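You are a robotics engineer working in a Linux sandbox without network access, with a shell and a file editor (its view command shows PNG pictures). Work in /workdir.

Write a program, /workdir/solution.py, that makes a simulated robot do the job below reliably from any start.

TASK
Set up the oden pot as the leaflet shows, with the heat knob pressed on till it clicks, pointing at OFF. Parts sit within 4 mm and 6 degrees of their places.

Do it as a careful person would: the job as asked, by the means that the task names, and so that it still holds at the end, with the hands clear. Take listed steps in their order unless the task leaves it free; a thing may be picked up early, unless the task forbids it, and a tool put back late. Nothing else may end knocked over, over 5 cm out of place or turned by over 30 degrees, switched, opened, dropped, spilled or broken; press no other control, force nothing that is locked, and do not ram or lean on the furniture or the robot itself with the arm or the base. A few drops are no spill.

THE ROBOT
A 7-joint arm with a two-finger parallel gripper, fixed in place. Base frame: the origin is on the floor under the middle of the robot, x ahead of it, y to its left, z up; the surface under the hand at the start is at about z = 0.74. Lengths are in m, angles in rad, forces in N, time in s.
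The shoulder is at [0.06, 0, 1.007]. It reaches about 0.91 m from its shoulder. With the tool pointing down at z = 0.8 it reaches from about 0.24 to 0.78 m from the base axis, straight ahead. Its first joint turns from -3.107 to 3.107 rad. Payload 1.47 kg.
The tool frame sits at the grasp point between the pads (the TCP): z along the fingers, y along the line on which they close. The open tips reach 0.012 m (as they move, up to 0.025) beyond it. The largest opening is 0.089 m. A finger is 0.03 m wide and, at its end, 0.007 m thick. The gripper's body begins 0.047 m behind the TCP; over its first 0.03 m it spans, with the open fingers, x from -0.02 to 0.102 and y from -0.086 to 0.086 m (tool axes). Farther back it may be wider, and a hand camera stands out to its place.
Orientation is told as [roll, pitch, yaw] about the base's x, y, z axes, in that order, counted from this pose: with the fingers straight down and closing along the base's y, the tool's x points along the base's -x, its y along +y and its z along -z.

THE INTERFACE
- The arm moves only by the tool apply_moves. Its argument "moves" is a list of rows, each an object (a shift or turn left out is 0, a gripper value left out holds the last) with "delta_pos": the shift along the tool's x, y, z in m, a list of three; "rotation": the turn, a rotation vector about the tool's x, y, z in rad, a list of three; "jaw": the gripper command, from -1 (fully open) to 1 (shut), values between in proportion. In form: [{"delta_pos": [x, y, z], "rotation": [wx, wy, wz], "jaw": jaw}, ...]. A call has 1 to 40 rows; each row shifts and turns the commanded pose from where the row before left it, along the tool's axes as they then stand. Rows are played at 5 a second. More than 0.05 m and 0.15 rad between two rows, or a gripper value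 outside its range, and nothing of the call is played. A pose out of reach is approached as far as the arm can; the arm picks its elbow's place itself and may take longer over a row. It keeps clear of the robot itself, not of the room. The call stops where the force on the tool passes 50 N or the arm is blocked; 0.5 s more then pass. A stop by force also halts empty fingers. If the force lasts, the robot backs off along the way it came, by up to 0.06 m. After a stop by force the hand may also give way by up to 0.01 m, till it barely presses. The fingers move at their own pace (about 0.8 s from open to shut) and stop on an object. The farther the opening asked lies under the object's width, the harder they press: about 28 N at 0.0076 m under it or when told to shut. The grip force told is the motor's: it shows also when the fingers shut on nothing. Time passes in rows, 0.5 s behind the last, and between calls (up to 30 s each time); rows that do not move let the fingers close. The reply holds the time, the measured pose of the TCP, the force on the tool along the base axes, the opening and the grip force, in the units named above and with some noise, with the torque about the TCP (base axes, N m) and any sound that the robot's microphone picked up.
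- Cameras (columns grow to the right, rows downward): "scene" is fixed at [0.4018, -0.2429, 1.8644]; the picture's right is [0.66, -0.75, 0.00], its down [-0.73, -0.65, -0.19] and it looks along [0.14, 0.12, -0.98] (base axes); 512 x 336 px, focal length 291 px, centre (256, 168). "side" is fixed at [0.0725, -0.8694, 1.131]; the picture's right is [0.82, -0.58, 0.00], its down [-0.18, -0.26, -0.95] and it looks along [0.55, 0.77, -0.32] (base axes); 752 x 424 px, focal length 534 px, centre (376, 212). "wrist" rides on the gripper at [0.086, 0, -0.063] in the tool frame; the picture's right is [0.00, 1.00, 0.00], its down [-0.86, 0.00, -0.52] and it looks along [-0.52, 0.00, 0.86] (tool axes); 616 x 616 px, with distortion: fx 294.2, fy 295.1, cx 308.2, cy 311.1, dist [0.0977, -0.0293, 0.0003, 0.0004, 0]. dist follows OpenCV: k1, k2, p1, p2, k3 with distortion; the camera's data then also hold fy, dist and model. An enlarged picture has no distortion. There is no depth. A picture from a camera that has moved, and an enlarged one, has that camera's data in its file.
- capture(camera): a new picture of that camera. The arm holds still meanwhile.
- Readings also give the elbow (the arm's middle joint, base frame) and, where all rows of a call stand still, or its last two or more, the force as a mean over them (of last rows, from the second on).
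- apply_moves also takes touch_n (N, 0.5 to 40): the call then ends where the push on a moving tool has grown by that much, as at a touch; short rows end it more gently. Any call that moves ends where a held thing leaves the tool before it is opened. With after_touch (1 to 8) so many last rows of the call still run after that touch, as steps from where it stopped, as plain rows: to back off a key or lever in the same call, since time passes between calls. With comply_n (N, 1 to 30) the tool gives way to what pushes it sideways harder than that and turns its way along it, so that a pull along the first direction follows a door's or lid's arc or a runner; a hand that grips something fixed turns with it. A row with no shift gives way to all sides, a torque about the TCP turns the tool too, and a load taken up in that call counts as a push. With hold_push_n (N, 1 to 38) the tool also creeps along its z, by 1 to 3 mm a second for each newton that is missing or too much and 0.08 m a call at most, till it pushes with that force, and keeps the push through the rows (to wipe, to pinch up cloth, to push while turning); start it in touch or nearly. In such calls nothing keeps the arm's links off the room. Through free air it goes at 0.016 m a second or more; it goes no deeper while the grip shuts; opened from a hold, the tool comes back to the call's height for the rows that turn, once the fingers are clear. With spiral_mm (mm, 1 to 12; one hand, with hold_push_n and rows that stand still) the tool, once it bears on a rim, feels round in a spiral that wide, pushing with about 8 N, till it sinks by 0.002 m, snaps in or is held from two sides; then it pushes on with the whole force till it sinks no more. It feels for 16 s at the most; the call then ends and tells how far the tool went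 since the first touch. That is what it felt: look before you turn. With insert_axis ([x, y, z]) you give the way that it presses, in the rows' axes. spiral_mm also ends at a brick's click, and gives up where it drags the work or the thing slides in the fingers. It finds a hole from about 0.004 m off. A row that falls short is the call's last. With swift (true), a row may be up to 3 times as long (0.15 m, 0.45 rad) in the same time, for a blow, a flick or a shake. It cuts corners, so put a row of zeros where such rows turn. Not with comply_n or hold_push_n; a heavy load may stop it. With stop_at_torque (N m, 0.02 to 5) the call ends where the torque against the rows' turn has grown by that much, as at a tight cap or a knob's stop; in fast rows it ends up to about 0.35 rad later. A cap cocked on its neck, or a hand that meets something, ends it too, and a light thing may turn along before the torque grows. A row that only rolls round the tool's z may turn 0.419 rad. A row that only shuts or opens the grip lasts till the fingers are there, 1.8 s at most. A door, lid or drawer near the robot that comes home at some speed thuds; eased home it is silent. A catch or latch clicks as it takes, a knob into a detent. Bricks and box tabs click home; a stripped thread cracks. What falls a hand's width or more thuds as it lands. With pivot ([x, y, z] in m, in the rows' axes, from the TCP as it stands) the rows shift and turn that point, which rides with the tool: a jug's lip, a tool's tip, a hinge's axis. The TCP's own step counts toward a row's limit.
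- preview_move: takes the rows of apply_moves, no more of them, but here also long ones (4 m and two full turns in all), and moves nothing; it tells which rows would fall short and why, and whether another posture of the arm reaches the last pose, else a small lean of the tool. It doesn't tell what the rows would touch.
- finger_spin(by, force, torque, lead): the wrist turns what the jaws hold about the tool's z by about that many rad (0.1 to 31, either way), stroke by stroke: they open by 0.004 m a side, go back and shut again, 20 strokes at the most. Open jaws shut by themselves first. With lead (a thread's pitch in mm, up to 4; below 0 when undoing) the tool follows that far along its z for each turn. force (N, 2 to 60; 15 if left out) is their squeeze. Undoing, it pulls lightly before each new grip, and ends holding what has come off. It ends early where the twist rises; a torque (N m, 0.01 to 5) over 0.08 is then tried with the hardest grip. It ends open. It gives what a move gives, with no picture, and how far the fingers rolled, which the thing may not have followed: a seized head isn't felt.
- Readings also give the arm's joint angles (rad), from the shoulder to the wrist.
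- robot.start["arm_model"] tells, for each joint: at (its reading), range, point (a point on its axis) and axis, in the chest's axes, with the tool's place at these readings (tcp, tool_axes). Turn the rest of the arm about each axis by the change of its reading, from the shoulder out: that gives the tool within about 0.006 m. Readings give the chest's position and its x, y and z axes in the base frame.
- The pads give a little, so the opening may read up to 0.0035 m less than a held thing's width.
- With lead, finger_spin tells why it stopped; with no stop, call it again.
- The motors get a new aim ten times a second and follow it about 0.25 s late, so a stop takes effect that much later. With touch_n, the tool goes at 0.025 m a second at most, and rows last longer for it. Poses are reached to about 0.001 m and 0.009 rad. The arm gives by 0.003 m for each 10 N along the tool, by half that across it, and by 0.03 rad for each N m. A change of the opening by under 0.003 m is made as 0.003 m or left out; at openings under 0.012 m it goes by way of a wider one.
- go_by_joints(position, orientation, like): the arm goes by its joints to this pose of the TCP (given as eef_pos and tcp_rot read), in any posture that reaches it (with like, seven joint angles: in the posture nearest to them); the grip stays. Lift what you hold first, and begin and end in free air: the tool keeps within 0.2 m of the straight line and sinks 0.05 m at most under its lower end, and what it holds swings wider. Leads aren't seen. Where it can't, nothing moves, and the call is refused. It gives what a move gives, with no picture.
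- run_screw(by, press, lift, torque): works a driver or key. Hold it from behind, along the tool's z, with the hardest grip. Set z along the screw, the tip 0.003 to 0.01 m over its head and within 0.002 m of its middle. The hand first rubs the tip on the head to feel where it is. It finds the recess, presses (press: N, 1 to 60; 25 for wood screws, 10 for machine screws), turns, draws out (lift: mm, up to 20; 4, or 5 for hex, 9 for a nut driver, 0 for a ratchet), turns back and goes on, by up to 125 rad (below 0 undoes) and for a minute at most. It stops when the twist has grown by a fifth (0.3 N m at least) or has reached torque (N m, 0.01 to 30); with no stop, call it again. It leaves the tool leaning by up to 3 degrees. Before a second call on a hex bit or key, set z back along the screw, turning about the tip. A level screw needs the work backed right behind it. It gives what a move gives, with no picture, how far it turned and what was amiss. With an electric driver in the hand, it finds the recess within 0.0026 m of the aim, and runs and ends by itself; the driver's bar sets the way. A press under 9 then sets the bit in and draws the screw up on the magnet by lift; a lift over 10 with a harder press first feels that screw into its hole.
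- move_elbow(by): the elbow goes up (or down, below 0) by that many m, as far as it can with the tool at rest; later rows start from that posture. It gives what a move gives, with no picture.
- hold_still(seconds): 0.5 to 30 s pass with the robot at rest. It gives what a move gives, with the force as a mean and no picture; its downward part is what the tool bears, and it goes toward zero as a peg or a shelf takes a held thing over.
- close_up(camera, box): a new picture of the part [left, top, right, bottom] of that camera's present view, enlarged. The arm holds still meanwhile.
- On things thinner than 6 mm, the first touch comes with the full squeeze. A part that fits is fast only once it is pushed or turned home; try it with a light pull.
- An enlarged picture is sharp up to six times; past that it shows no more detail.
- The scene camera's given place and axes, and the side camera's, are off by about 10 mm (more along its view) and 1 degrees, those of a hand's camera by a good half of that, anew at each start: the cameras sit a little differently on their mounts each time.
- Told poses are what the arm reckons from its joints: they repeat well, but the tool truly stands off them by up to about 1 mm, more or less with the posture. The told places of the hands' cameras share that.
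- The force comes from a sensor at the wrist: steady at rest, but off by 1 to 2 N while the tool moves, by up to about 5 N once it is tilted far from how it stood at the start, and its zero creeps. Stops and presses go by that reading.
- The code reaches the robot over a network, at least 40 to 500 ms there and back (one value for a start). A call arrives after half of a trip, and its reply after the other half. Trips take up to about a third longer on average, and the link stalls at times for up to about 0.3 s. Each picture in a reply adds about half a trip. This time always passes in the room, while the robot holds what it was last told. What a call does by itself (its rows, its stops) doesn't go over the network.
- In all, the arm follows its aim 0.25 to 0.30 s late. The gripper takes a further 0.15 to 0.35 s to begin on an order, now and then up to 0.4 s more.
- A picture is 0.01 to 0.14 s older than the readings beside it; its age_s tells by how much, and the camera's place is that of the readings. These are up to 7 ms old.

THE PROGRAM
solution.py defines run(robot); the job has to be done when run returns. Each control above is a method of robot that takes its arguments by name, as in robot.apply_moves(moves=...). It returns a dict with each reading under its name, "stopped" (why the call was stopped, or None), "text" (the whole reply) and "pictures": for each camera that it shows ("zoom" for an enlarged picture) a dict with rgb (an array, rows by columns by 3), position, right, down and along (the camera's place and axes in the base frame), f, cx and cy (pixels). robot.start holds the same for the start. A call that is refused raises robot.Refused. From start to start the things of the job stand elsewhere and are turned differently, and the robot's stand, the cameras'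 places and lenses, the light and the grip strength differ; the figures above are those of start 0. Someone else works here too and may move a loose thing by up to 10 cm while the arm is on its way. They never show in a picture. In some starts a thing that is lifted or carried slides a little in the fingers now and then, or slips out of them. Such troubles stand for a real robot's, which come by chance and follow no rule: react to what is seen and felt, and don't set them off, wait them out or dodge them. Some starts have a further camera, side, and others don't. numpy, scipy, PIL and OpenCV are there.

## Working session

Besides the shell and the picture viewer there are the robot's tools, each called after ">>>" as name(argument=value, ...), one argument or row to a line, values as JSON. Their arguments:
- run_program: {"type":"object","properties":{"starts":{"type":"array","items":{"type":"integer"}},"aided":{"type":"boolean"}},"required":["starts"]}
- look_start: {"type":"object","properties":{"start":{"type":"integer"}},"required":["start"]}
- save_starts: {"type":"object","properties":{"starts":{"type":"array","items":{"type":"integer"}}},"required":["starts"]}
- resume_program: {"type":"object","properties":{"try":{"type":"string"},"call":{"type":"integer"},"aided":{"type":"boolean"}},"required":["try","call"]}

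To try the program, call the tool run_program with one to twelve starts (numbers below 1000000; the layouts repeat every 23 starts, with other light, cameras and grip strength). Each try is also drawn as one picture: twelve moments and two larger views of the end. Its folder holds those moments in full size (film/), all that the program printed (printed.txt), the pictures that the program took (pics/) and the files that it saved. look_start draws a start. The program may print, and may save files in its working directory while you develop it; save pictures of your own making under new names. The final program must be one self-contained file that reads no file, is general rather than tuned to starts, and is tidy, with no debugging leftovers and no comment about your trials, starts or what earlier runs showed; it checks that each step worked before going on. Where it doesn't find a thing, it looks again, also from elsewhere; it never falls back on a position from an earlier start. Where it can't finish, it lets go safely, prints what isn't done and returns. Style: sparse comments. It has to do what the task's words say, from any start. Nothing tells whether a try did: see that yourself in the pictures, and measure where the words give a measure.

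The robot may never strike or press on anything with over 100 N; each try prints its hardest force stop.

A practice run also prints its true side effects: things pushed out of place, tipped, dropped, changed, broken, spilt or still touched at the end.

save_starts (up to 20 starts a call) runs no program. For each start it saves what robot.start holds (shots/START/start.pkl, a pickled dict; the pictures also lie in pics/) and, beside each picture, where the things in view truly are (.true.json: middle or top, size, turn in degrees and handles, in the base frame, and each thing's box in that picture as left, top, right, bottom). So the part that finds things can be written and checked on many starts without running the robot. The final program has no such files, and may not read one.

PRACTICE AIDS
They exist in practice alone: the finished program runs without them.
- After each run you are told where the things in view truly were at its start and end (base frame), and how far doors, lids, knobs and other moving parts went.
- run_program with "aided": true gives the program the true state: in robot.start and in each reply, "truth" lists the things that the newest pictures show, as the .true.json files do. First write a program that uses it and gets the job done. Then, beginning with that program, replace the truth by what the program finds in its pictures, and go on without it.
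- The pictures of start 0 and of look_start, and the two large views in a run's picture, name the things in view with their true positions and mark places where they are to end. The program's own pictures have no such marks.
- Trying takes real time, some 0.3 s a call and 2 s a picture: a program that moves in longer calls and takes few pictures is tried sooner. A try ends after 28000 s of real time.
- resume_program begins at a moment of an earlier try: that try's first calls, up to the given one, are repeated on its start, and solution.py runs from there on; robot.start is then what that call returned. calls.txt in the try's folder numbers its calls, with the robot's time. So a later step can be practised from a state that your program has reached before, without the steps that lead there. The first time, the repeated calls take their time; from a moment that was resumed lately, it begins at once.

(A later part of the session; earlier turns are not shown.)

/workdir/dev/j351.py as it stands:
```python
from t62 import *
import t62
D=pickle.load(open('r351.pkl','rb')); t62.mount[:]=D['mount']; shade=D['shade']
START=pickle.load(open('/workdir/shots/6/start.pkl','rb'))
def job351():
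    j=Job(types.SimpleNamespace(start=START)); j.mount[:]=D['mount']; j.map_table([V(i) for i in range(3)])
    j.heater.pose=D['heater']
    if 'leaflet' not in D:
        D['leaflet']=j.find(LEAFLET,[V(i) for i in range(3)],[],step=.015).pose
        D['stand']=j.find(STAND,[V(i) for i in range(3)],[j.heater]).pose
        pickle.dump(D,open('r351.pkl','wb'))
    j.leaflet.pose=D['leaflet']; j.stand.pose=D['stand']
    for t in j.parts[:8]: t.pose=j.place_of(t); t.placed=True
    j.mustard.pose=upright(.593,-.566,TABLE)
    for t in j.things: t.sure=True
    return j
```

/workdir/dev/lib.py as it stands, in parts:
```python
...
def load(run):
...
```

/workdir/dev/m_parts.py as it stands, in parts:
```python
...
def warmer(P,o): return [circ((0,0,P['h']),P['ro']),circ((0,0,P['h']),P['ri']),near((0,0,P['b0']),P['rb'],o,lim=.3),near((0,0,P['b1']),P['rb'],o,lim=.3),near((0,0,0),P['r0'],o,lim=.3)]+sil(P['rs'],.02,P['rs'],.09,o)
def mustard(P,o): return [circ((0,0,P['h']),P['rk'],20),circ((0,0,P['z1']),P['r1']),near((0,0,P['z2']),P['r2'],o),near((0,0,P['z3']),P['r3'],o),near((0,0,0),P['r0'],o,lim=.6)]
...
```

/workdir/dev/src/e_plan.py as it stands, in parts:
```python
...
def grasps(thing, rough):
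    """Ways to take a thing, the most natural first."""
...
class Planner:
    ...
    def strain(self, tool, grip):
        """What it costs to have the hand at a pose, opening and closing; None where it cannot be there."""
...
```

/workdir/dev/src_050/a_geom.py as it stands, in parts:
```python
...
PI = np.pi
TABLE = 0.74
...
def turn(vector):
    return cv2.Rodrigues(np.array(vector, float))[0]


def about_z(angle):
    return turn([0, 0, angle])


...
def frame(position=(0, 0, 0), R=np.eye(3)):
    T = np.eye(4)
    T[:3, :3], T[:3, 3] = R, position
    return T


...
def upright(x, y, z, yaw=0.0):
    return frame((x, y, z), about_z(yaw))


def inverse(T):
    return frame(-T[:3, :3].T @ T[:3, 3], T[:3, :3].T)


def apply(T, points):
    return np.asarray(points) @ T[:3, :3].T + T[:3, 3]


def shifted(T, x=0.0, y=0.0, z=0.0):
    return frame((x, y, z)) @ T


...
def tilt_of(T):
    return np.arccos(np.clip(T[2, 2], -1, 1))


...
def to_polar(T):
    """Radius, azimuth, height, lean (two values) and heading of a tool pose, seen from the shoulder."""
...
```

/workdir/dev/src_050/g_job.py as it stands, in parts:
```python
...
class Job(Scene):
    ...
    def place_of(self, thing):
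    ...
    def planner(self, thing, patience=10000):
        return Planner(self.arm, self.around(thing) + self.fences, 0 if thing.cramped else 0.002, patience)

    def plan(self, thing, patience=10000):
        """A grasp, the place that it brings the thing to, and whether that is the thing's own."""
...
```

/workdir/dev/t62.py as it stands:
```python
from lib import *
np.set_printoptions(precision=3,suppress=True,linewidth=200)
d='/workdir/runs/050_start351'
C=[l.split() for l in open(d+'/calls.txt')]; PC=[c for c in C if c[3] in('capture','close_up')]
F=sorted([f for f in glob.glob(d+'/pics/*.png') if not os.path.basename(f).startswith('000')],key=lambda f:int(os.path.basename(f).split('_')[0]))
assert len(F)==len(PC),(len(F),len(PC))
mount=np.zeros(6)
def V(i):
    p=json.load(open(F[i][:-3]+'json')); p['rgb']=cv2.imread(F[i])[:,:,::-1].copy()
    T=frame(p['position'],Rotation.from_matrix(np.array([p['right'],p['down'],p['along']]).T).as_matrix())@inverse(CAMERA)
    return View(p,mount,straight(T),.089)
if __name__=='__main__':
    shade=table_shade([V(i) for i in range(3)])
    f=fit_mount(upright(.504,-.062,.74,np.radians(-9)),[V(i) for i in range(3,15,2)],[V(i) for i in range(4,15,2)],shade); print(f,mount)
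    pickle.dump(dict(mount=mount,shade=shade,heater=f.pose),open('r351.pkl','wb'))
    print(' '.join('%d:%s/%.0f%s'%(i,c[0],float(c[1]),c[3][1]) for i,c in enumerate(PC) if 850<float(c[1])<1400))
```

View /workdir/runs/051_start351/film.png

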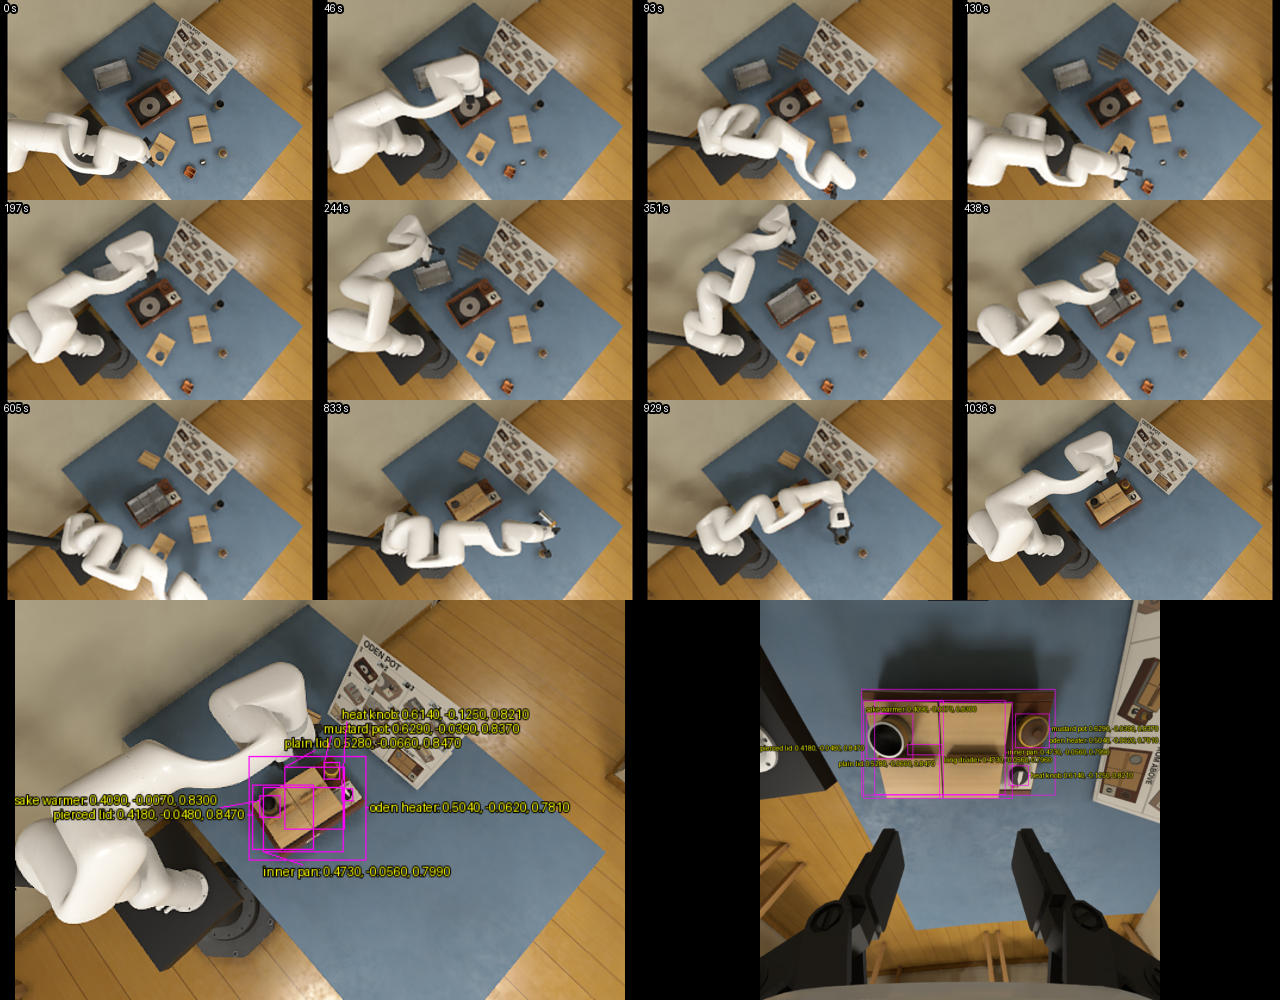

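```bash
cd /workdir/dev; cat > t67.py <<'E'
from j351 import *
def lay(K,x,y,R):
    T=frame((x,y,0),R)@inverse(K.middle); return shifted(T,z=TABLE-apply(T,K.skin)[:,2].min())
az=-.62
for name,tag,R0 in [('knob','side',turn([0,PI/2,0])),('knob','flip',turn([PI,0,0])),('basket','sideA',turn([PI/2,0,0])),('basket','sideB',turn([0,PI/2,0])),('basket','flip',turn([PI,0,0])),('plain','up',np.eye(3))][int(sys.argv[1])::2]:
    j=job351(); j.mustard.pose=upright(.35,.4,TABLE); j.warmer.pose=upright(.3,.3,TABLE)
    th=getattr(j,name); th.placed=False
    print(name,tag)
    for r in (.72,.76,.80,.83,.86):
        row=''
        for a in np.arange(0,2*PI-.01,PI/8):
            th.pose=lay(th.kind,.06+r*np.cos(az),r*np.sin(az),about_z(az+a)@R0)
            P=j.planner(th); G=grasps(th,True); row+='#' if any(P.strain(g.tool,g.grip) is not None for g in G) else '.'
        print(' ',r,row,flush=True)
E
(timeout 560 python t67.py 0 > o0.txt &  timeout 560 python t67.py 1 > o1.txt; wait); cat o0.txt o1.txt
python - <<'E'
import json,glob,numpy as np,collections
R=collections.defaultdict(list)
for s in range(23):
    seen={}
    for f in glob.glob('/workdir/shots/%d/**/*.true.json'%s,recursive=True):
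        d=json.load(open(f)); d=d if isinstance(d,list) else d.get('things',d.get('truth',[]))
        for t in d: seen[t['name']]=t.get('centre',t.get('middle'))
    for n,c in seen.items(): R[n].append(np.hypot(c[0]-.06,c[1]))
for n,v in R.items(): print(n,len(v),np.sort(v)[-5:].round(2))
E
```

```text
knob side
  0.72 ################
  0.76 ################
  0.8 ################
  0.83 ###...#####...##
  0.86 ##.....###.....#
basket sideA
  0.72 ################
  0.76 ################
  0.8 .#######.#######
  0.83 ..#####...#####.
  0.86 ..#####....###..
basket flip
  0.72 ################
  0.76 ################
  0.8 ################
  0.83 ################
  0.86 ################
knob flip
  0.72 ################
  0.76 ################
  0.8 ################
  0.83 ################
  0.86 ################
basket sideB
  0.72 ################
  0.76 ################
  0.8 ################
  0.83 ################
  0.86 ###..#######..##
plain up
  0.72 ################
  0.76 ################
  0.8 ################
  0.83 ################
  0.86 ####.#######.###
oden heater 23 [0.47 0.47 0.48 0.48 0.5 ]
inner pan 23 [0.52 0.53 0.54 0.56 0.57]
long divider 23 [0.72 0.72 0.73 0.73 0.73]
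short divider 23 [0.69 0.69 0.69 0.69 0.7 ]
tofu basket 23 [0.82 0.84 0.86 0.87 0.87]
pierced lid 23 [0.53 0.57 0.58 0.58 0.62]
plain lid 23 [0.75 0.76 0.82 0.84 0.85]
sake warmer 23 [0.7  0.71 0.72 0.76 0.79]
mustard pot 23 [0.83 0.83 0.85 0.85 0.87]
heat knob 23 [0.71 0.71 0.72 0.76 0.78]
divider stand 6 [0.64 0.64 0.68 0.69 0.69]
```

```bash
cd /workdir/dev; cat > t68.py <<'E'
from j351 import *
j=job351(); j.warmer.pose=j.place_of(j.warmer); j.warmer.placed=True; th=j.mustard; az=-.62
for r,a in [(.78,0),(.80,.8),(.82,1.57),(.80,2.4),(.6,0),(.45,.3)]:
    th.pose=frame((.06+r*np.cos(az-.3*(r<.7)),r*np.sin(az-.3*(r<.7)),TABLE+.0232),about_z(az+a)@turn([0,PI/2,0]))@inverse(th.kind.middle)
    t=time.time(); g,pl,fin=j.plan(th)
    print(r,a,g and (round(g.cost,2),g.grip.floor,round(g.grip.side,1),to_polar(g.tool),to_polar(pl@inverse(g.hold)),round(tilt_of(pl),2)),'%.0fs'%(time.time()-t),flush=True)
E
timeout 500 python t68.py
```

```text
0.78 0 (np.float64(2.07), 18, 3.1, array([ 0.769, -0.62 ,  0.778,  0.   , -0.271,  0.   ]), array([ 0.651, -0.591,  0.778, -0.15 , -0.225, -0.588]), np.float64(1.57)) 4s
0.8 0.8 (np.float64(2.09), 18, 3.1, array([ 0.789, -0.634,  0.775,  0.415, -0.392,  0.814]), array([ 0.651, -0.62 ,  0.775,  0.484, -0.302,  1.013]), np.float64(1.57)) 2s
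0.82 1.57 (np.float64(2.56), 15, 0.0, array([ 0.812, -0.615,  0.778, -0.076, -0.479,  1.548]), array([ 0.661, -0.594,  0.78 , -0.07 ,  0.013,  1.379]), np.float64(1.57)) 3s
0.8 2.4 (np.float64(1.58), 15, 0.0, array([ 0.789, -0.607,  0.773, -0.596, -0.634, -0.755]), array([ 0.662, -0.615,  0.783,  0.683,  0.154, -1.348]), np.float64(0.0)) 1s
0.6 0 (np.float64(1.57), 15, 0.0, array([ 0.61 , -0.915,  0.777, -0.108,  0.355,  0.295]), array([ 0.622, -0.917,  0.778,  0.953, -0.73 ,  0.917]), np.float64(0.0)) 1s
0.45 0.3 (np.float64(1.58), 15, 0.0, array([ 0.462, -0.903,  0.775, -0.369,  0.56 ,  0.583]), array([ 0.473, -0.919,  0.781,  0.716, -0.546,  0.919]), np.float64(0.0)) 2s
```

```bash
cd /workdir/dev && python final.py && cp ../solution.py sol_052.py && diff sol_050.py sol_052.py; python -m pyflakes ../solution.py 2>/dev/null; grep -nE "open\(|pickle|truth|import " ../solution.py; free -m
```

```text
2039 lines; longest 120 over 130: 0 over 120: 0
341c341,342
<               [Grip(0, 0, None, 101, 49, 68), Grip(0, 0, None, 50, 49, 68, 0, 0.05)], sides=1)
---
>               [Grip(0, 0, None, 101, 49, 68), Grip(0, 0, None, 50, 49, 68, 0, 0.05),
>                Grip(0, 0, None, 50, 49, 66, 0, 0.5, PI), Grip(0, 0, None, 90, 49, 66, 0, 0.7, PI)], sides=1)
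347c348
<                [Grip(0, 0, None, 15, 46, 66)], sides=1)
---
>                [Grip(0, 0, None, 15, 46, 66), Grip(0, 0, None, 18, 46, 63, 0, 0.5, PI)], sides=1)
753c754
<             headings = np.arctan2(base[2, 1], base[2, 0]) + np.add.outer([0, PI], np.arange(-3, 4) * 0.12).ravel()
---
>             headings = np.arctan2(base[2, 1], base[2, 0]) + np.add.outer([0, PI], np.arange(-4, 5) * 0.12).ravel()
821c822
<         """Ways to slide a thing along without meeting another."""
---
>         """Ways to slide a thing along without meeting another, or sending it toward the edge of reach."""
830c831,836
<             if self.tight.gap(points + along(0 * way, length * way, 0.004)[:, None]).min() > least:
---
>             middle, shift = points.mean(0), length * way
>             roll = shift - thing.kind.round * axis * (axis @ shift)
>             now, slid, rolled = (np.linalg.norm((middle + step)[:2] - SHOULDER) for step in (0, shift, roll))
>             if max(slid, rolled) > max(now + 0.001, 0.76):
>                 continue
>             if self.tight.gap(points + along(0 * way, shift, 0.004)[:, None]).min() > least:
832d837
<                 middle, shift = points.mean(0), length * way
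2:import weakref
3:from collections import namedtuple
4:from itertools import chain, islice, product
6:import cv2
7:import numpy as np
8:from scipy.spatial import ConvexHull
9:from scipy.spatial.transform import Rotation
               total        used        free      shared  buff/cache   available
Mem:            3984         388        3488          13         357        3595
Swap:              0           0           0
```

>>> run_program(
  starts=[331,332,333,334,335,336,337,338,339,340,341,354],
)

```text
start 331: the program ran to its end; ended at 679 s after 437 calls; force stops 0; side effects: none; picture: runs/052_start331/film.png
truly, at the start (base frame, m): oden heater middle [0.428, 0.055, 0.781], turned 172.0 degrees; inner pan middle [0.397, 0.31, 0.775], turned 168.0 degrees; long divider middle [0.715, 0.244, 0.778], turned -81.0 degrees; short divider middle [0.644, 0.233, 0.778], turned -81.0 degrees; short divider middle [0.679, 0.238, 0.778], turned -81.0 degrees; tofu basket middle [0.789, -0.384, 0.768], turned -58.0 degrees; pierced lid middle [0.435, -0.229, 0.758], turned -174.0 degrees; plain lid middle [0.664, -0.174, 0.758], turned -167.0 degrees; sake warmer middle [0.675, 0.015, 0.802], turned 104.0 degrees; mustard pot middle [0.669, -0.528, 0.767], turned -157.0 degrees; heat knob middle [0.436, -0.423, 0.75], turned -141.0 degrees
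truly, at the end (base frame, m): oden heater middle [0.428, 0.055, 0.781], turned 172.0 degrees; inner pan middle [0.46, 0.051, 0.799], turned 172.0 degrees; long divider middle [0.46, 0.051, 0.796], turned 172.0 degrees; short divider middle [0.496, 0.046, 0.796], turned -97.0 degrees; short divider middle [0.425, 0.056, 0.796], turned -97.0 degrees; tofu basket middle [0.394, 0.1, 0.796], turned -7.0 degrees; pierced lid middle [0.516, 0.043, 0.847], turned 173.0 degrees; plain lid middle [0.405, 0.058, 0.847], turned 173.0 degrees; sake warmer middle [0.527, 0.001, 0.83], turned 105.0 degrees; mustard pot middle [0.306, 0.029, 0.837], turned -113.0 degrees; heat knob middle [0.317, 0.115, 0.821], turned 172.0 degrees
pierced lid, to be tried again: it has been moved

start 332: the program ran to its end; ended at 623 s after 415 calls; force stops 0; side effects: none; picture: runs/052_start332/film.png
truly, at the start (base frame, m): oden heater middle [0.507, -0.098, 0.781], turned -87.0 degrees; inner pan middle [0.492, 0.233, 0.775], turned -143.0 degrees; long divider middle [0.751, 0.21, 0.778], turned -76.0 degrees; short divider middle [0.681, 0.193, 0.778], turned -76.0 degrees; short divider middle [0.716, 0.202, 0.778], turned -76.0 degrees; tofu basket middle [0.368, -0.536, 0.768], turned 144.0 degrees; pierced lid middle [0.392, -0.354, 0.758], turned -110.0 degrees; plain lid middle [0.717, -0.382, 0.758], turned -84.0 degrees; sake warmer middle [0.747, 0.023, 0.802], turned 86.0 degrees; mustard pot middle [0.559, -0.472, 0.767], turned -23.0 degrees; heat knob middle [0.493, -0.558, 0.75], turned 171.0 degrees
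truly, at the end (base frame, m): oden heater middle [0.507, -0.098, 0.781], turned -87.0 degrees; inner pan middle [0.506, -0.067, 0.799], turned 93.0 degrees; long divider middle [0.505, -0.067, 0.796], turned 93.0 degrees; short divider middle [0.503, -0.03, 0.796], turned -177.0 degrees; short divider middle [0.508, -0.103, 0.796], turned -177.0 degrees; tofu basket middle [0.47, -0.142, 0.796], turned 93.0 degrees; pierced lid middle [0.503, -0.011, 0.847], turned -87.0 degrees; plain lid middle [0.508, -0.122, 0.847], turned -87.0 degrees; sake warmer middle [0.542, 0.008, 0.83], turned 86.0 degrees; mustard pot middle [0.554, -0.216, 0.837], turned -71.0 degrees; heat knob middle [0.468, -0.219, 0.821], turned -87.0 degrees
tofu basket, to be tried again: it has been moved

start 333: the program ran to its end; ended at 818 s after 491 calls; force stops 0; side effects: none; picture: runs/052_start333/film.png
truly, at the start (base frame, m): oden heater middle [0.496, -0.081, 0.781], turned -170.0 degrees; inner pan middle [0.475, 0.184, 0.775], turned -17.0 degrees; long divider middle [0.728, 0.191, 0.778], turned -100.0 degrees; short divider middle [0.657, 0.204, 0.778], turned -100.0 degrees; short divider middle [0.692, 0.197, 0.778], turned -100.0 degrees; tofu basket middle [0.756, -0.242, 0.768], turned 16.0 degrees; pierced lid middle [0.501, -0.358, 0.758], turned -29.0 degrees; plain lid middle [0.734, -0.467, 0.758], turned -6.0 degrees; sake warmer middle [0.333, -0.259, 0.802], turned 150.0 degrees; mustard pot middle [0.483, -0.577, 0.767], turned 101.0 degrees; heat knob middle [0.434, -0.507, 0.75], turned 149.0 degrees
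truly, at the end (base frame, m): oden heater middle [0.496, -0.081, 0.781], turned -170.0 degrees; inner pan middle [0.526, -0.075, 0.799], turned 10.0 degrees; long divider middle [0.526, -0.075, 0.796], turned -170.0 degrees; short divider middle [0.561, -0.069, 0.796], turned 100.0 degrees; short divider middle [0.49, -0.08, 0.796], turned 100.0 degrees; tofu basket middle [0.449, -0.048, 0.796], turned 10.0 degrees; pierced lid middle [0.581, -0.065, 0.847], turned -170.0 degrees; plain lid middle [0.471, -0.085, 0.847], turned 10.0 degrees; sake warmer middle [0.604, -0.103, 0.83], turned 173.0 degrees; mustard pot middle [0.387, -0.143, 0.837], turned 148.0 degrees; heat knob middle [0.371, -0.057, 0.821], turned -170.0 degrees

start 334: the program ran to its end; ended at 763 s after 518 calls; force stops 0; side effects: none; picture: runs/052_start334/film.png
truly, at the start (base frame, m): oden heater middle [0.474, -0.054, 0.781], turned 26.0 degrees; inner pan middle [0.491, 0.268, 0.775], turned -89.0 degrees; long divider middle [0.75, 0.211, 0.778], turned -113.0 degrees; short divider middle [0.683, 0.239, 0.778], turned -113.0 degrees; short divider middle [0.716, 0.225, 0.778], turned -113.0 degrees; tofu basket middle [0.806, -0.438, 0.768], turned -36.0 degrees; pierced lid middle [0.385, -0.33, 0.758], turned -57.0 degrees; plain lid middle [0.65, -0.349, 0.758], turned -1.0 degrees; sake warmer middle [0.703, -0.116, 0.802], turned -106.0 degrees; mustard pot middle [0.769, -0.262, 0.767], turned 149.0 degrees; heat knob middle [0.474, -0.475, 0.75], turned -150.0 degrees; divider stand middle [0.715, 0.226, 0.752], turned -113.0 degrees
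truly, at the end (base frame, m): oden heater middle [0.474, -0.054, 0.781], turned 26.0 degrees; inner pan middle [0.445, -0.067, 0.799], turned -154.0 degrees; long divider middle [0.446, -0.067, 0.796], turned -154.0 degrees; short divider middle [0.413, -0.083, 0.796], turned 116.0 degrees; short divider middle [0.478, -0.051, 0.796], turned 116.0 degrees; tofu basket middle [0.528, -0.071, 0.796], turned 27.0 degrees; pierced lid middle [0.396, -0.092, 0.847], turned 26.0 degrees; plain lid middle [0.495, -0.042, 0.847], turned 26.0 degrees; sake warmer middle [0.364, -0.064, 0.83], turned 74.0 degrees; mustard pot middle [0.562, 0.036, 0.837], turned -168.0 degrees; heat knob middle [0.6, -0.043, 0.821], turned 26.0 degrees
sake warmer, to be tried again: it slipped out of the fingers

start 335: the program ran to its end; ended at 627 s after 382 calls; force stops 0; side effects: none; picture: runs/052_start335/film.png
truly, at the start (base frame, m): oden heater middle [0.505, -0.01, 0.781], turned -92.0 degrees; inner pan middle [0.477, 0.35, 0.775], turned -141.0 degrees; long divider middle [0.763, 0.177, 0.778], turned -98.0 degrees; short divider middle [0.691, 0.188, 0.778], turned -98.0 degrees; short divider middle [0.727, 0.182, 0.778], turned -98.0 degrees; tofu basket middle [0.551, -0.249, 0.768], turned 127.0 degrees; pierced lid middle [0.353, -0.374, 0.758], turned 143.0 degrees; plain lid middle [0.709, -0.307, 0.758], turned -107.0 degrees; sake warmer middle [0.705, -0.046, 0.802], turned -65.0 degrees; mustard pot middle [0.537, -0.447, 0.767], turned 28.0 degrees; heat knob middle [0.615, -0.52, 0.75], turned 57.0 degrees
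truly, at the end (base frame, m): oden heater middle [0.505, -0.01, 0.781], turned -92.0 degrees; inner pan middle [0.505, 0.021, 0.799], turned -92.0 degrees; long divider middle [0.505, 0.021, 0.796], turned -92.0 degrees; short divider middle [0.506, 0.058, 0.796], turned 178.0 degrees; short divider middle [0.503, -0.015, 0.796], turned 178.0 degrees; tofu basket middle [0.463, -0.05, 0.796], turned 88.0 degrees; pierced lid middle [0.508, 0.077, 0.847], turned -92.0 degrees; plain lid middle [0.504, -0.034, 0.847], turned -92.0 degrees; sake warmer middle [0.548, 0.092, 0.83], turned -55.0 degrees; mustard pot middle [0.544, -0.13, 0.837], turned -5.0 degrees; heat knob middle [0.457, -0.127, 0.821], turned -91.0 degrees

start 336: the program ran to its end; ended at 629 s after 367 calls; force stops 0; side effects: none; picture: runs/052_start336/film.png
truly, at the start (base frame, m): oden heater middle [0.467, 0.07, 0.781], turned -178.0 degrees; inner pan middle [0.413, 0.362, 0.775], turned 112.0 degrees; long divider middle [0.655, 0.315, 0.778], turned -98.0 degrees; short divider middle [0.584, 0.326, 0.778], turned -98.0 degrees; short divider middle [0.619, 0.32, 0.778], turned -98.0 degrees; tofu basket middle [0.448, -0.344, 0.768], turned 117.0 degrees; pierced lid middle [0.444, -0.17, 0.758], turned 69.0 degrees; plain lid middle [0.731, -0.194, 0.758], turned -90.0 degrees; sake warmer middle [0.75, 0.218, 0.802], turned -98.0 degrees; mustard pot middle [0.69, -0.37, 0.767], turned 140.0 degrees; heat knob middle [0.561, -0.326, 0.75], turned 57.0 degrees; divider stand middle [0.617, 0.321, 0.752], turned -98.0 degrees
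truly, at the end (base frame, m): oden heater middle [0.467, 0.07, 0.781], turned -178.0 degrees; inner pan middle [0.498, 0.072, 0.799], turned 2.0 degrees; long divider middle [0.498, 0.071, 0.796], turned -178.0 degrees; short divider middle [0.535, 0.072, 0.796], turned -88.0 degrees; short divider middle [0.463, 0.07, 0.796], turned -88.0 degrees; tofu basket middle [0.425, 0.108, 0.796], turned -178.0 degrees; pierced lid middle [0.555, 0.073, 0.847], turned -178.0 degrees; plain lid middle [0.444, 0.07, 0.847], turned 2.0 degrees; sake warmer middle [0.572, 0.035, 0.83], turned -99.0 degrees; mustard pot middle [0.35, 0.025, 0.837], turned 156.0 degrees; heat knob middle [0.347, 0.112, 0.821], turned -178.0 degrees; divider stand middle [0.617, 0.321, 0.752], turned -98.0 degrees

start 337: the program ran to its end; ended at 784 s after 446 calls; force stops 0; side effects: none; picture: runs/052_start337/film.png
truly, at the start (base frame, m): oden heater middle [0.459, 0.102, 0.781], turned 161.0 degrees; inner pan middle [0.383, 0.415, 0.775], turned -68.0 degrees; long divider middle [0.627, 0.417, 0.778], turned -92.0 degrees; short divider middle [0.555, 0.419, 0.778], turned -92.0 degrees; short divider middle [0.591, 0.418, 0.778], turned -92.0 degrees; tofu basket middle [0.669, -0.372, 0.768], turned 164.0 degrees; pierced lid middle [0.456, -0.166, 0.758], turned 38.0 degrees; plain lid middle [0.67, -0.209, 0.758], turned 2.0 degrees; sake warmer middle [0.798, -0.167, 0.802], turned 72.0 degrees; mustard pot middle [0.758, -0.385, 0.767], turned 1.0 degrees; heat knob middle [0.482, -0.332, 0.75], turned -165.0 degrees
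truly, at the end (base frame, m): oden heater middle [0.459, 0.102, 0.781], turned 161.0 degrees; inner pan middle [0.489, 0.093, 0.799], turned 161.0 degrees; long divider middle [0.488, 0.093, 0.796], turned 160.0 degrees; short divider middle [0.522, 0.08, 0.796], turned -109.0 degrees; short divider middle [0.455, 0.105, 0.796], turned -109.0 degrees; tofu basket middle [0.434, 0.153, 0.796], turned 161.0 degrees; pierced lid middle [0.542, 0.074, 0.847], turned 161.0 degrees; plain lid middle [0.437, 0.112, 0.847], turned -19.0 degrees; sake warmer middle [0.545, 0.032, 0.83], turned 75.0 degrees; mustard pot middle [0.332, 0.102, 0.837], turned -178.0 degrees; heat knob middle [0.362, 0.184, 0.821], turned 160.0 degrees
tofu basket, to be tried again: it has been moved

start 338: the program ran to its end; ended at 893 s after 541 calls; force stops 0; side effects: none; picture: runs/052_start338/film.png
truly, at the start (base frame, m): oden heater middle [0.487, -0.08, 0.781], turned 20.0 degrees; inner pan middle [0.465, 0.318, 0.775], turned -175.0 degrees; long divider middle [0.767, 0.185, 0.778], turned -83.0 degrees; short divider middle [0.695, 0.177, 0.778], turned -83.0 degrees; short divider middle [0.731, 0.181, 0.778], turned -83.0 degrees; tofu basket middle [0.452, -0.464, 0.768], turned 55.0 degrees; pierced lid middle [0.412, -0.33, 0.758], turned -91.0 degrees; plain lid middle [0.652, -0.347, 0.758], turned 88.0 degrees; sake warmer middle [0.715, -0.226, 0.802], turned 167.0 degrees; mustard pot middle [0.801, -0.349, 0.767], turned 56.0 degrees; heat knob middle [0.556, -0.446, 0.75], turned -148.0 degrees; divider stand middle [0.729, 0.181, 0.752], turned -83.0 degrees
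truly, at the end (base frame, m): oden heater middle [0.487, -0.08, 0.781], turned 20.0 degrees; inner pan middle [0.458, -0.091, 0.799], turned -160.0 degrees; long divider middle [0.458, -0.092, 0.796], turned -159.0 degrees; short divider middle [0.424, -0.105, 0.796], turned 110.0 degrees; short divider middle [0.491, -0.079, 0.796], turned 111.0 degrees; tofu basket middle [0.54, -0.104, 0.796], turned -160.0 degrees; pierced lid middle [0.406, -0.11, 0.847], turned 20.0 degrees; plain lid middle [0.509, -0.071, 0.847], turned -160.0 degrees; sake warmer middle [0.377, -0.079, 0.83], turned 162.0 degrees; mustard pot middle [0.586, 0.001, 0.837], turned 72.0 degrees; heat knob middle [0.615, -0.081, 0.821], turned 21.0 degrees
pierced lid, to be tried again: it has been moved
plain lid, to be tried again: it slipped out of the fingers

start 339: the program ran to its end; ended at 936 s after 585 calls; force stops 0; side effects: none; picture: runs/052_start339/film.png
truly, at the start (base frame, m): oden heater middle [0.539, 0.024, 0.781], turned -170.0 degrees; inner pan middle [0.407, 0.355, 0.775], turned 79.0 degrees; long divider middle [0.725, 0.29, 0.778], turned -75.0 degrees; short divider middle [0.656, 0.271, 0.778], turned -75.0 degrees; short divider middle [0.691, 0.28, 0.778], turned -75.0 degrees; tofu basket middle [0.678, -0.506, 0.768], turned -157.0 degrees; pierced lid middle [0.341, -0.259, 0.758], turned 96.0 degrees; plain lid middle [0.656, -0.281, 0.758], turned 9.0 degrees; sake warmer middle [0.709, -0.141, 0.802], turned -81.0 degrees; mustard pot middle [0.509, -0.429, 0.767], turned 141.0 degrees; heat knob middle [0.327, -0.384, 0.75], turned 75.0 degrees; divider stand middle [0.689, 0.28, 0.752], turned -75.0 degrees
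truly, at the end (base frame, m): oden heater middle [0.537, 0.024, 0.781], turned -169.0 degrees; inner pan middle [0.567, 0.029, 0.799], turned 10.0 degrees; long divider middle [0.567, 0.029, 0.796], turned -170.0 degrees; short divider middle [0.602, 0.036, 0.796], turned 100.0 degrees; short divider middle [0.531, 0.023, 0.796], turned 100.0 degrees; tofu basket middle [0.489, 0.055, 0.796], turned -170.0 degrees; pierced lid middle [0.623, 0.04, 0.847], turned -170.0 degrees; plain lid middle [0.513, 0.019, 0.847], turned 10.0 degrees; sake warmer middle [0.646, 0.003, 0.83], turned -78.0 degrees; mustard pot middle [0.429, -0.04, 0.837], turned 169.0 degrees; heat knob middle [0.412, 0.046, 0.821], turned -170.0 degrees
inner pan, to be tried again: it has been moved

start 340: the program ran to its end; ended at 747 s after 493 calls; force stops 0; side effects: none; picture: runs/052_start340/film.png
truly, at the start (base frame, m): oden heater middle [0.521, -0.135, 0.781], turned -89.0 degrees; inner pan middle [0.381, 0.223, 0.775], turned -137.0 degrees; long divider middle [0.755, 0.029, 0.778], turned -108.0 degrees; short divider middle [0.686, 0.051, 0.778], turned -108.0 degrees; short divider middle [0.72, 0.04, 0.778], turned -108.0 degrees; tofu basket middle [0.564, -0.647, 0.768], turned 52.0 degrees; pierced lid middle [0.39, -0.418, 0.758], turned 39.0 degrees; plain lid middle [0.78, -0.437, 0.758], turned -78.0 degrees; sake warmer middle [0.695, -0.199, 0.802], turned 127.0 degrees; mustard pot middle [0.648, -0.576, 0.767], turned -176.0 degrees; heat knob middle [0.531, -0.494, 0.75], turned 17.0 degrees
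truly, at the end (base frame, m): oden heater middle [0.521, -0.135, 0.781], turned -89.0 degrees; inner pan middle [0.52, -0.103, 0.799], turned 91.0 degrees; long divider middle [0.521, -0.103, 0.796], turned 91.0 degrees; short divider middle [0.52, -0.067, 0.796], turned -180.0 degrees; short divider middle [0.521, -0.139, 0.796], turned -180.0 degrees; tofu basket middle [0.482, -0.177, 0.796], turned 91.0 degrees; pierced lid middle [0.52, -0.047, 0.847], turned -89.0 degrees; plain lid middle [0.521, -0.158, 0.847], turned -90.0 degrees; sake warmer middle [0.561, -0.03, 0.83], turned 150.0 degrees; mustard pot middle [0.565, -0.253, 0.837], turned 157.0 degrees; heat knob middle [0.477, -0.254, 0.821], turned -89.0 degrees; divider stand middle [0.719, 0.04, 0.752], turned -108.0 degrees

start 341: the program ran to its end; ended at 852 s after 591 calls; force stops 0; side effects: none; picture: runs/052_start341/film.png
truly, at the start (base frame, m): oden heater middle [0.422, 0.094, 0.781], turned -140.0 degrees; inner pan middle [0.416, 0.428, 0.775], turned -126.0 degrees; long divider middle [0.742, 0.23, 0.778], turned -111.0 degrees; short divider middle [0.675, 0.256, 0.778], turned -111.0 degrees; short divider middle [0.709, 0.243, 0.778], turned -111.0 degrees; tofu basket middle [0.678, -0.044, 0.768], turned 157.0 degrees; pierced lid middle [0.439, -0.264, 0.758], turned -42.0 degrees; plain lid middle [0.636, -0.213, 0.758], turned 10.0 degrees; sake warmer middle [0.683, 0.068, 0.802], turned -161.0 degrees; mustard pot middle [0.758, -0.37, 0.767], turned -97.0 degrees; heat knob middle [0.625, -0.369, 0.75], turned 20.0 degrees
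truly, at the end (base frame, m): oden heater middle [0.422, 0.094, 0.781], turned -140.0 degrees; inner pan middle [0.447, 0.113, 0.799], turned -140.0 degrees; long divider middle [0.447, 0.113, 0.796], turned -140.0 degrees; short divider middle [0.474, 0.136, 0.796], turned 130.0 degrees; short divider middle [0.419, 0.09, 0.796], turned 130.0 degrees; tofu basket middle [0.366, 0.097, 0.796], turned -140.0 degrees; pierced lid middle [0.49, 0.15, 0.847], turned -140.0 degrees; plain lid middle [0.404, 0.077, 0.847], turned 40.0 degrees; sake warmer middle [0.528, 0.13, 0.83], turned -147.0 degrees; mustard pot middle [0.357, -0.015, 0.837], turned 178.0 degrees; heat knob middle [0.302, 0.053, 0.821], turned -141.0 degrees
tofu basket, to be tried again: it slipped out of the fingers
plain lid, to be tried again: it slipped out of the fingers

start 354: the program ran to its end; ended at 913 s after 597 calls; force stops 0; side effects: none; picture: runs/052_start354/film.png
truly, at the start (base frame, m): oden heater middle [0.428, 0.054, 0.781], turned 172.0 degrees; inner pan middle [0.397, 0.31, 0.775], turned 168.0 degrees; long divider middle [0.715, 0.244, 0.778], turned -81.0 degrees; short divider middle [0.644, 0.232, 0.778], turned -81.0 degrees; short divider middle [0.679, 0.238, 0.778], turned -81.0 degrees; tofu basket middle [0.789, -0.384, 0.768], turned -58.0 degrees; pierced lid middle [0.435, -0.229, 0.758], turned -174.0 degrees; plain lid middle [0.664, -0.175, 0.758], turned -167.0 degrees; sake warmer middle [0.675, 0.015, 0.802], turned 104.0 degrees; mustard pot middle [0.668, -0.528, 0.767], turned -157.0 degrees; heat knob middle [0.436, -0.424, 0.75], turned -141.0 degrees
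truly, at the end (base frame, m): oden heater middle [0.428, 0.054, 0.781], turned 172.0 degrees; inner pan middle [0.459, 0.05, 0.799], turned 172.0 degrees; long divider middle [0.459, 0.051, 0.796], turned 172.0 degrees; short divider middle [0.495, 0.045, 0.796], turned -98.0 degrees; short divider middle [0.424, 0.055, 0.796], turned -98.0 degrees; tofu basket middle [0.393, 0.099, 0.796], turned -8.0 degrees; pierced lid middle [0.515, 0.043, 0.847], turned 172.0 degrees; plain lid middle [0.404, 0.058, 0.847], turned 172.0 degrees; sake warmer middle [0.525, 0.002, 0.83], turned 98.0 degrees; mustard pot middle [0.305, 0.029, 0.837], turned 7.0 degrees; heat knob middle [0.317, 0.115, 0.821], turned 172.0 degrees
heat knob, to be tried again: it slipped out of the fingers
heat knob, to be tried again: it slipped out of the fingers
tofu basket, to be tried again: it slipped out of the fingers
```

```bash
cd /workdir; cat dev/ends.py; python dev/ends.py <<'E'
331,428 55 172,460 51 172,460 51 172,496 46 -97,425 56 -97,394 100 -7,516 43 173,405 58 173,527 1,306 29,317 115 172
332,507 -98 -87,506 -67 93,505 -67 93,503 -30 -177,508 -103 -177,470 -142 93,503 -11 -87,508 -122 -87,542 8,554 -216,468 -219 -87
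333,496 -81 -170,526 -75 10,526 -75 -170,561 -69 100,490 -80 100,449 -48 10,581 -65 -170,471 -85 10,604 -103,387 -143,371 -57 -170
334,474 -54 26,445 -67 -154,446 -67 -154,413 -83 116,478 -51 116,528 -71 27,396 -92 26,495 -42 26,364 -64,562 36,600 -43 26
335,505 -10 -92,505 21 -92,505 21 -92,506 58 178,503 -15 178,463 -50 88,508 77 -92,504 -34 -92,548 92,544 -130,457 -127 -91
336,467 70 -178,498 72 2,498 71 -178,535 72 -88,463 70 -88,425 108 -178,555 73 -178,444 70 2,572 35,350 25,347 112 -178
337,459 102 161,489 93 161,488 93 160,522 80 -109,455 105 -109,434 153 161,542 74 161,437 112 -19,545 32,332 102,362 184 160
338,487 -80 20,458 -91 -160,458 -92 -159,424 -105 110,491 -79 111,540 -104 -160,406 -110 20,509 -71 -160,377 -79,586 1,615 -81 21
339,537 24 -169,567 29 10,567 29 -170,602 36 100,531 23 100,489 55 -170,623 40 -170,513 19 10,646 3,429 -40,412 46 -170
340,521 -135 -89,520 -103 91,521 -103 91,520 -67 -180,521 -139 -180,482 -177 91,520 -47 -89,521 -158 -90,561 -30,565 -253,477 -254 -89
341,422 94 -140,447 113 -140,447 113 -140,474 136 130,419 90 130,366 97 -140,490 150 -140,404 77 40,528 130,357 -15,302 53 -141
354,428 54 172,459 50 172,459 51 172,495 45 -98,424 55 -98,393 99 -8,515 43 172,404 58 172,525 2,305 29,317 115 172
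E
python - <<'E'
import cv2,numpy as np
S=[331,332,333,334,335,336,337,338,339,340,341,354]; T=[]
for s in S:
    a=cv2.imread('/workdir/runs/052_start%d/film.png'%s)[600:,760:1160]; a=cv2.resize(a,(330,330),interpolation=cv2.INTER_AREA)
    T.append(cv2.putText(a,str(s),(5,25),0,.8,(0,255,255),2))
cv2.imwrite('/workdir/pics/a.png',np.vstack([np.hstack(T[i:i+4]) for i in (0,4,8)]))
E
cmp solution.py dev/sol_052.py && cmp solution.py runs/052_start354/solution.py && echo "tested file is in place"; grep -c "not done" runs/052_*/printed.txt
```

```text
import sys,numpy as np
# per line: start, then x y yaw (mm, deg) for heater pan long short short basket pierced plain warmer mustard knob ('-' = not listed)
G=[('pan',[(-31,0)],180,0),('long',[(-31,0)],180,0),('short',[(5.2,0),(-67.2,0)],180,90),('short',[(5.2,0),(-67.2,0)],180,90),('basket',[(41.3,-39.4)],180,0),('pierced',[(-87.3,0)],360,0),('plain',[(25.3,0)],180,0),('warmer',[(-103.6,39.3)],0,0),('mustard',[(119,42)],0,0),('knob',[(119,-45)],360,0)]
for l in sys.stdin:
    if not l.strip(): continue
    s,*p=[x.split() for x in l.split(',')]; H=np.array(p[0],float); a=np.radians(H[2]); R=np.array([[np.cos(a),np.sin(a)],[-np.sin(a),np.cos(a)]]); out=[]; ys=[]
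    assert len(p)==11,s
    for (n,gs,per,off),q in zip(G,p[1:]):
        if q==['-']: out.append((-1,n)); continue
        q=np.array(q,float); xy=R@(q[:2]-H[:2]); out.append((round(float(min(np.hypot(*(xy-g)) for g in gs)),1),n))
        if per: ys.append((abs((q[2]-H[2]-off+per/2)%per-per/2),n))
    print(s[0],'OK ' if max(out)[0]<=4 and max(ys)[0]<=6 else 'BAD',sorted(out)[::-1][:3],'yaw',float(max(ys)[0]),max(ys)[1],'unlisted' if min(out)[0]<0 else '')
331 OK  [(2.2, 'short'), (2.1, 'plain'), (2.0, 'warmer')] yaw 1.0 short 
332 OK  [(1.8, 'mustard'), (1.3, 'warmer'), (1.3, 'plain')] yaw 0.0 short 
333 OK  [(2.1, 'short'), (1.5, 'warmer'), (1.5, 'basket')] yaw 0.0 short 
334 OK  [(2.0, 'plain'), (1.3, 'pan'), (1.0, 'short')] yaw 1.0 basket 
335 OK  [(1.8, 'short'), (1.6, 'short'), (1.3, 'plain')] yaw 1.0 knob 
336 OK  [(2.4, 'plain'), (1.3, 'knob'), (1.2, 'short')] yaw 0.0 short 
337 OK  [(2.6, 'plain'), (1.6, 'short'), (1.3, 'pan')] yaw 1.0 long 
338 OK  [(2.0, 'short'), (1.8, 'plain'), (1.8, 'mustard')] yaw 1.0 short 
339 OK  [(2.2, 'warmer'), (1.3, 'short'), (1.0, 'pan')] yaw 1.0 short 
340 OK  [(2.6, 'warmer'), (2.3, 'plain'), (1.3, 'knob')] yaw 1.0 short 
341 OK  [(1.6, 'plain'), (1.6, 'pan'), (1.6, 'long')] yaw 1.0 knob 
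354 OK  [(1.3, 'warmer'), (1.3, 'pierced'), (1.3, 'long')] yaw 0.0 short 
tested file is in place
runs/052_start331/printed.txt:0
runs/052_start332/printed.txt:0
runs/052_start333/printed.txt:0
runs/052_start334/printed.txt:0
runs/052_start335/printed.txt:0
runs/052_start336/printed.txt:0
runs/052_start337/printed.txt:0
runs/052_start338/printed.txt:0
runs/052_start339/printed.txt:0
runs/052_start340/printed.txt:0
runs/052_start341/printed.txt:0
runs/052_start354/printed.txt:0
```

View /workdir/pics/a.png

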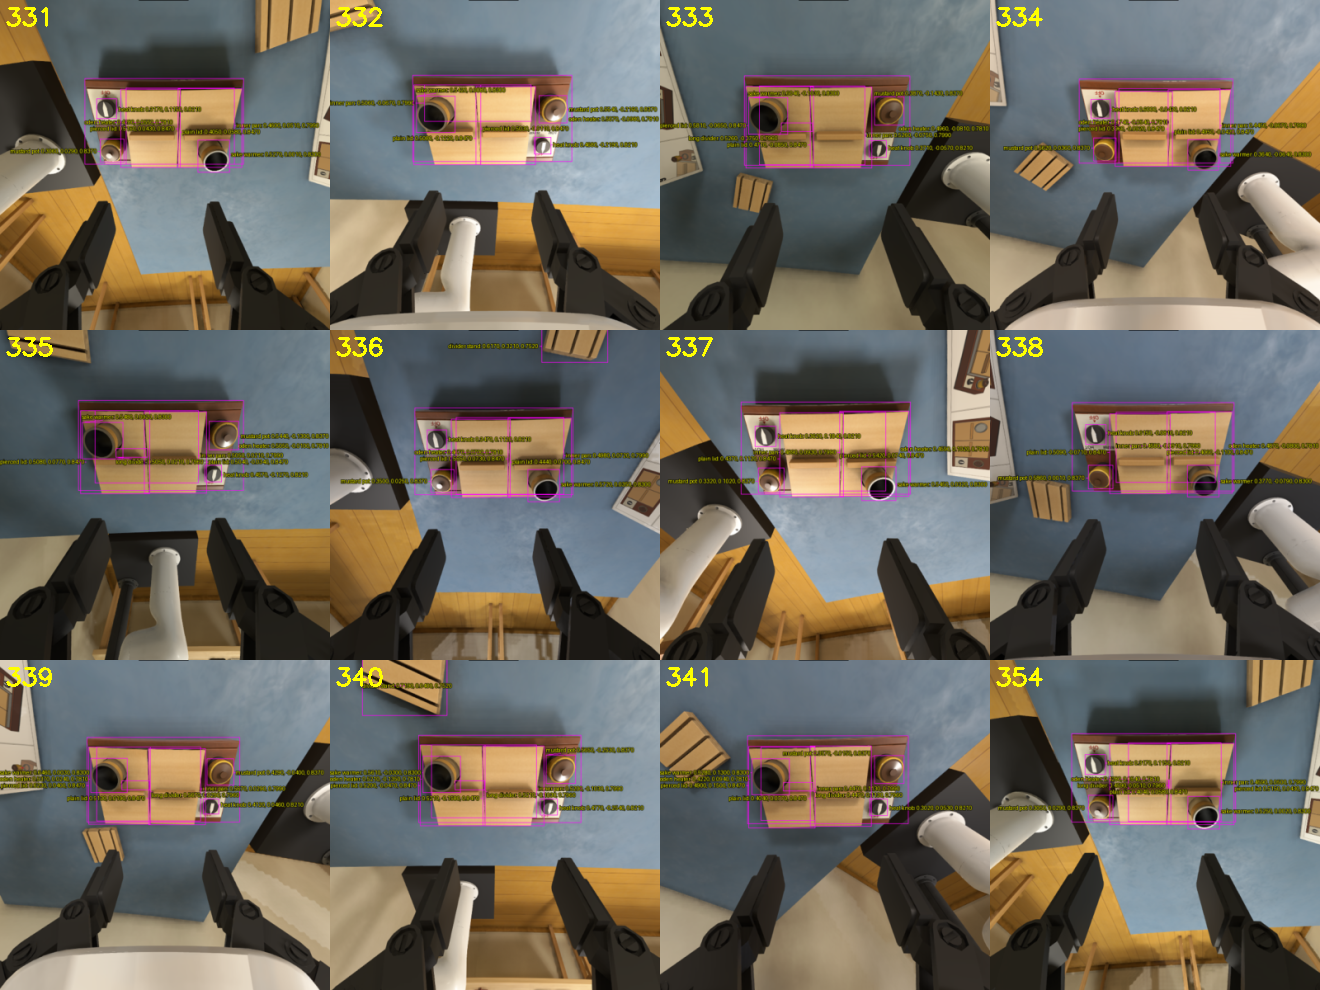

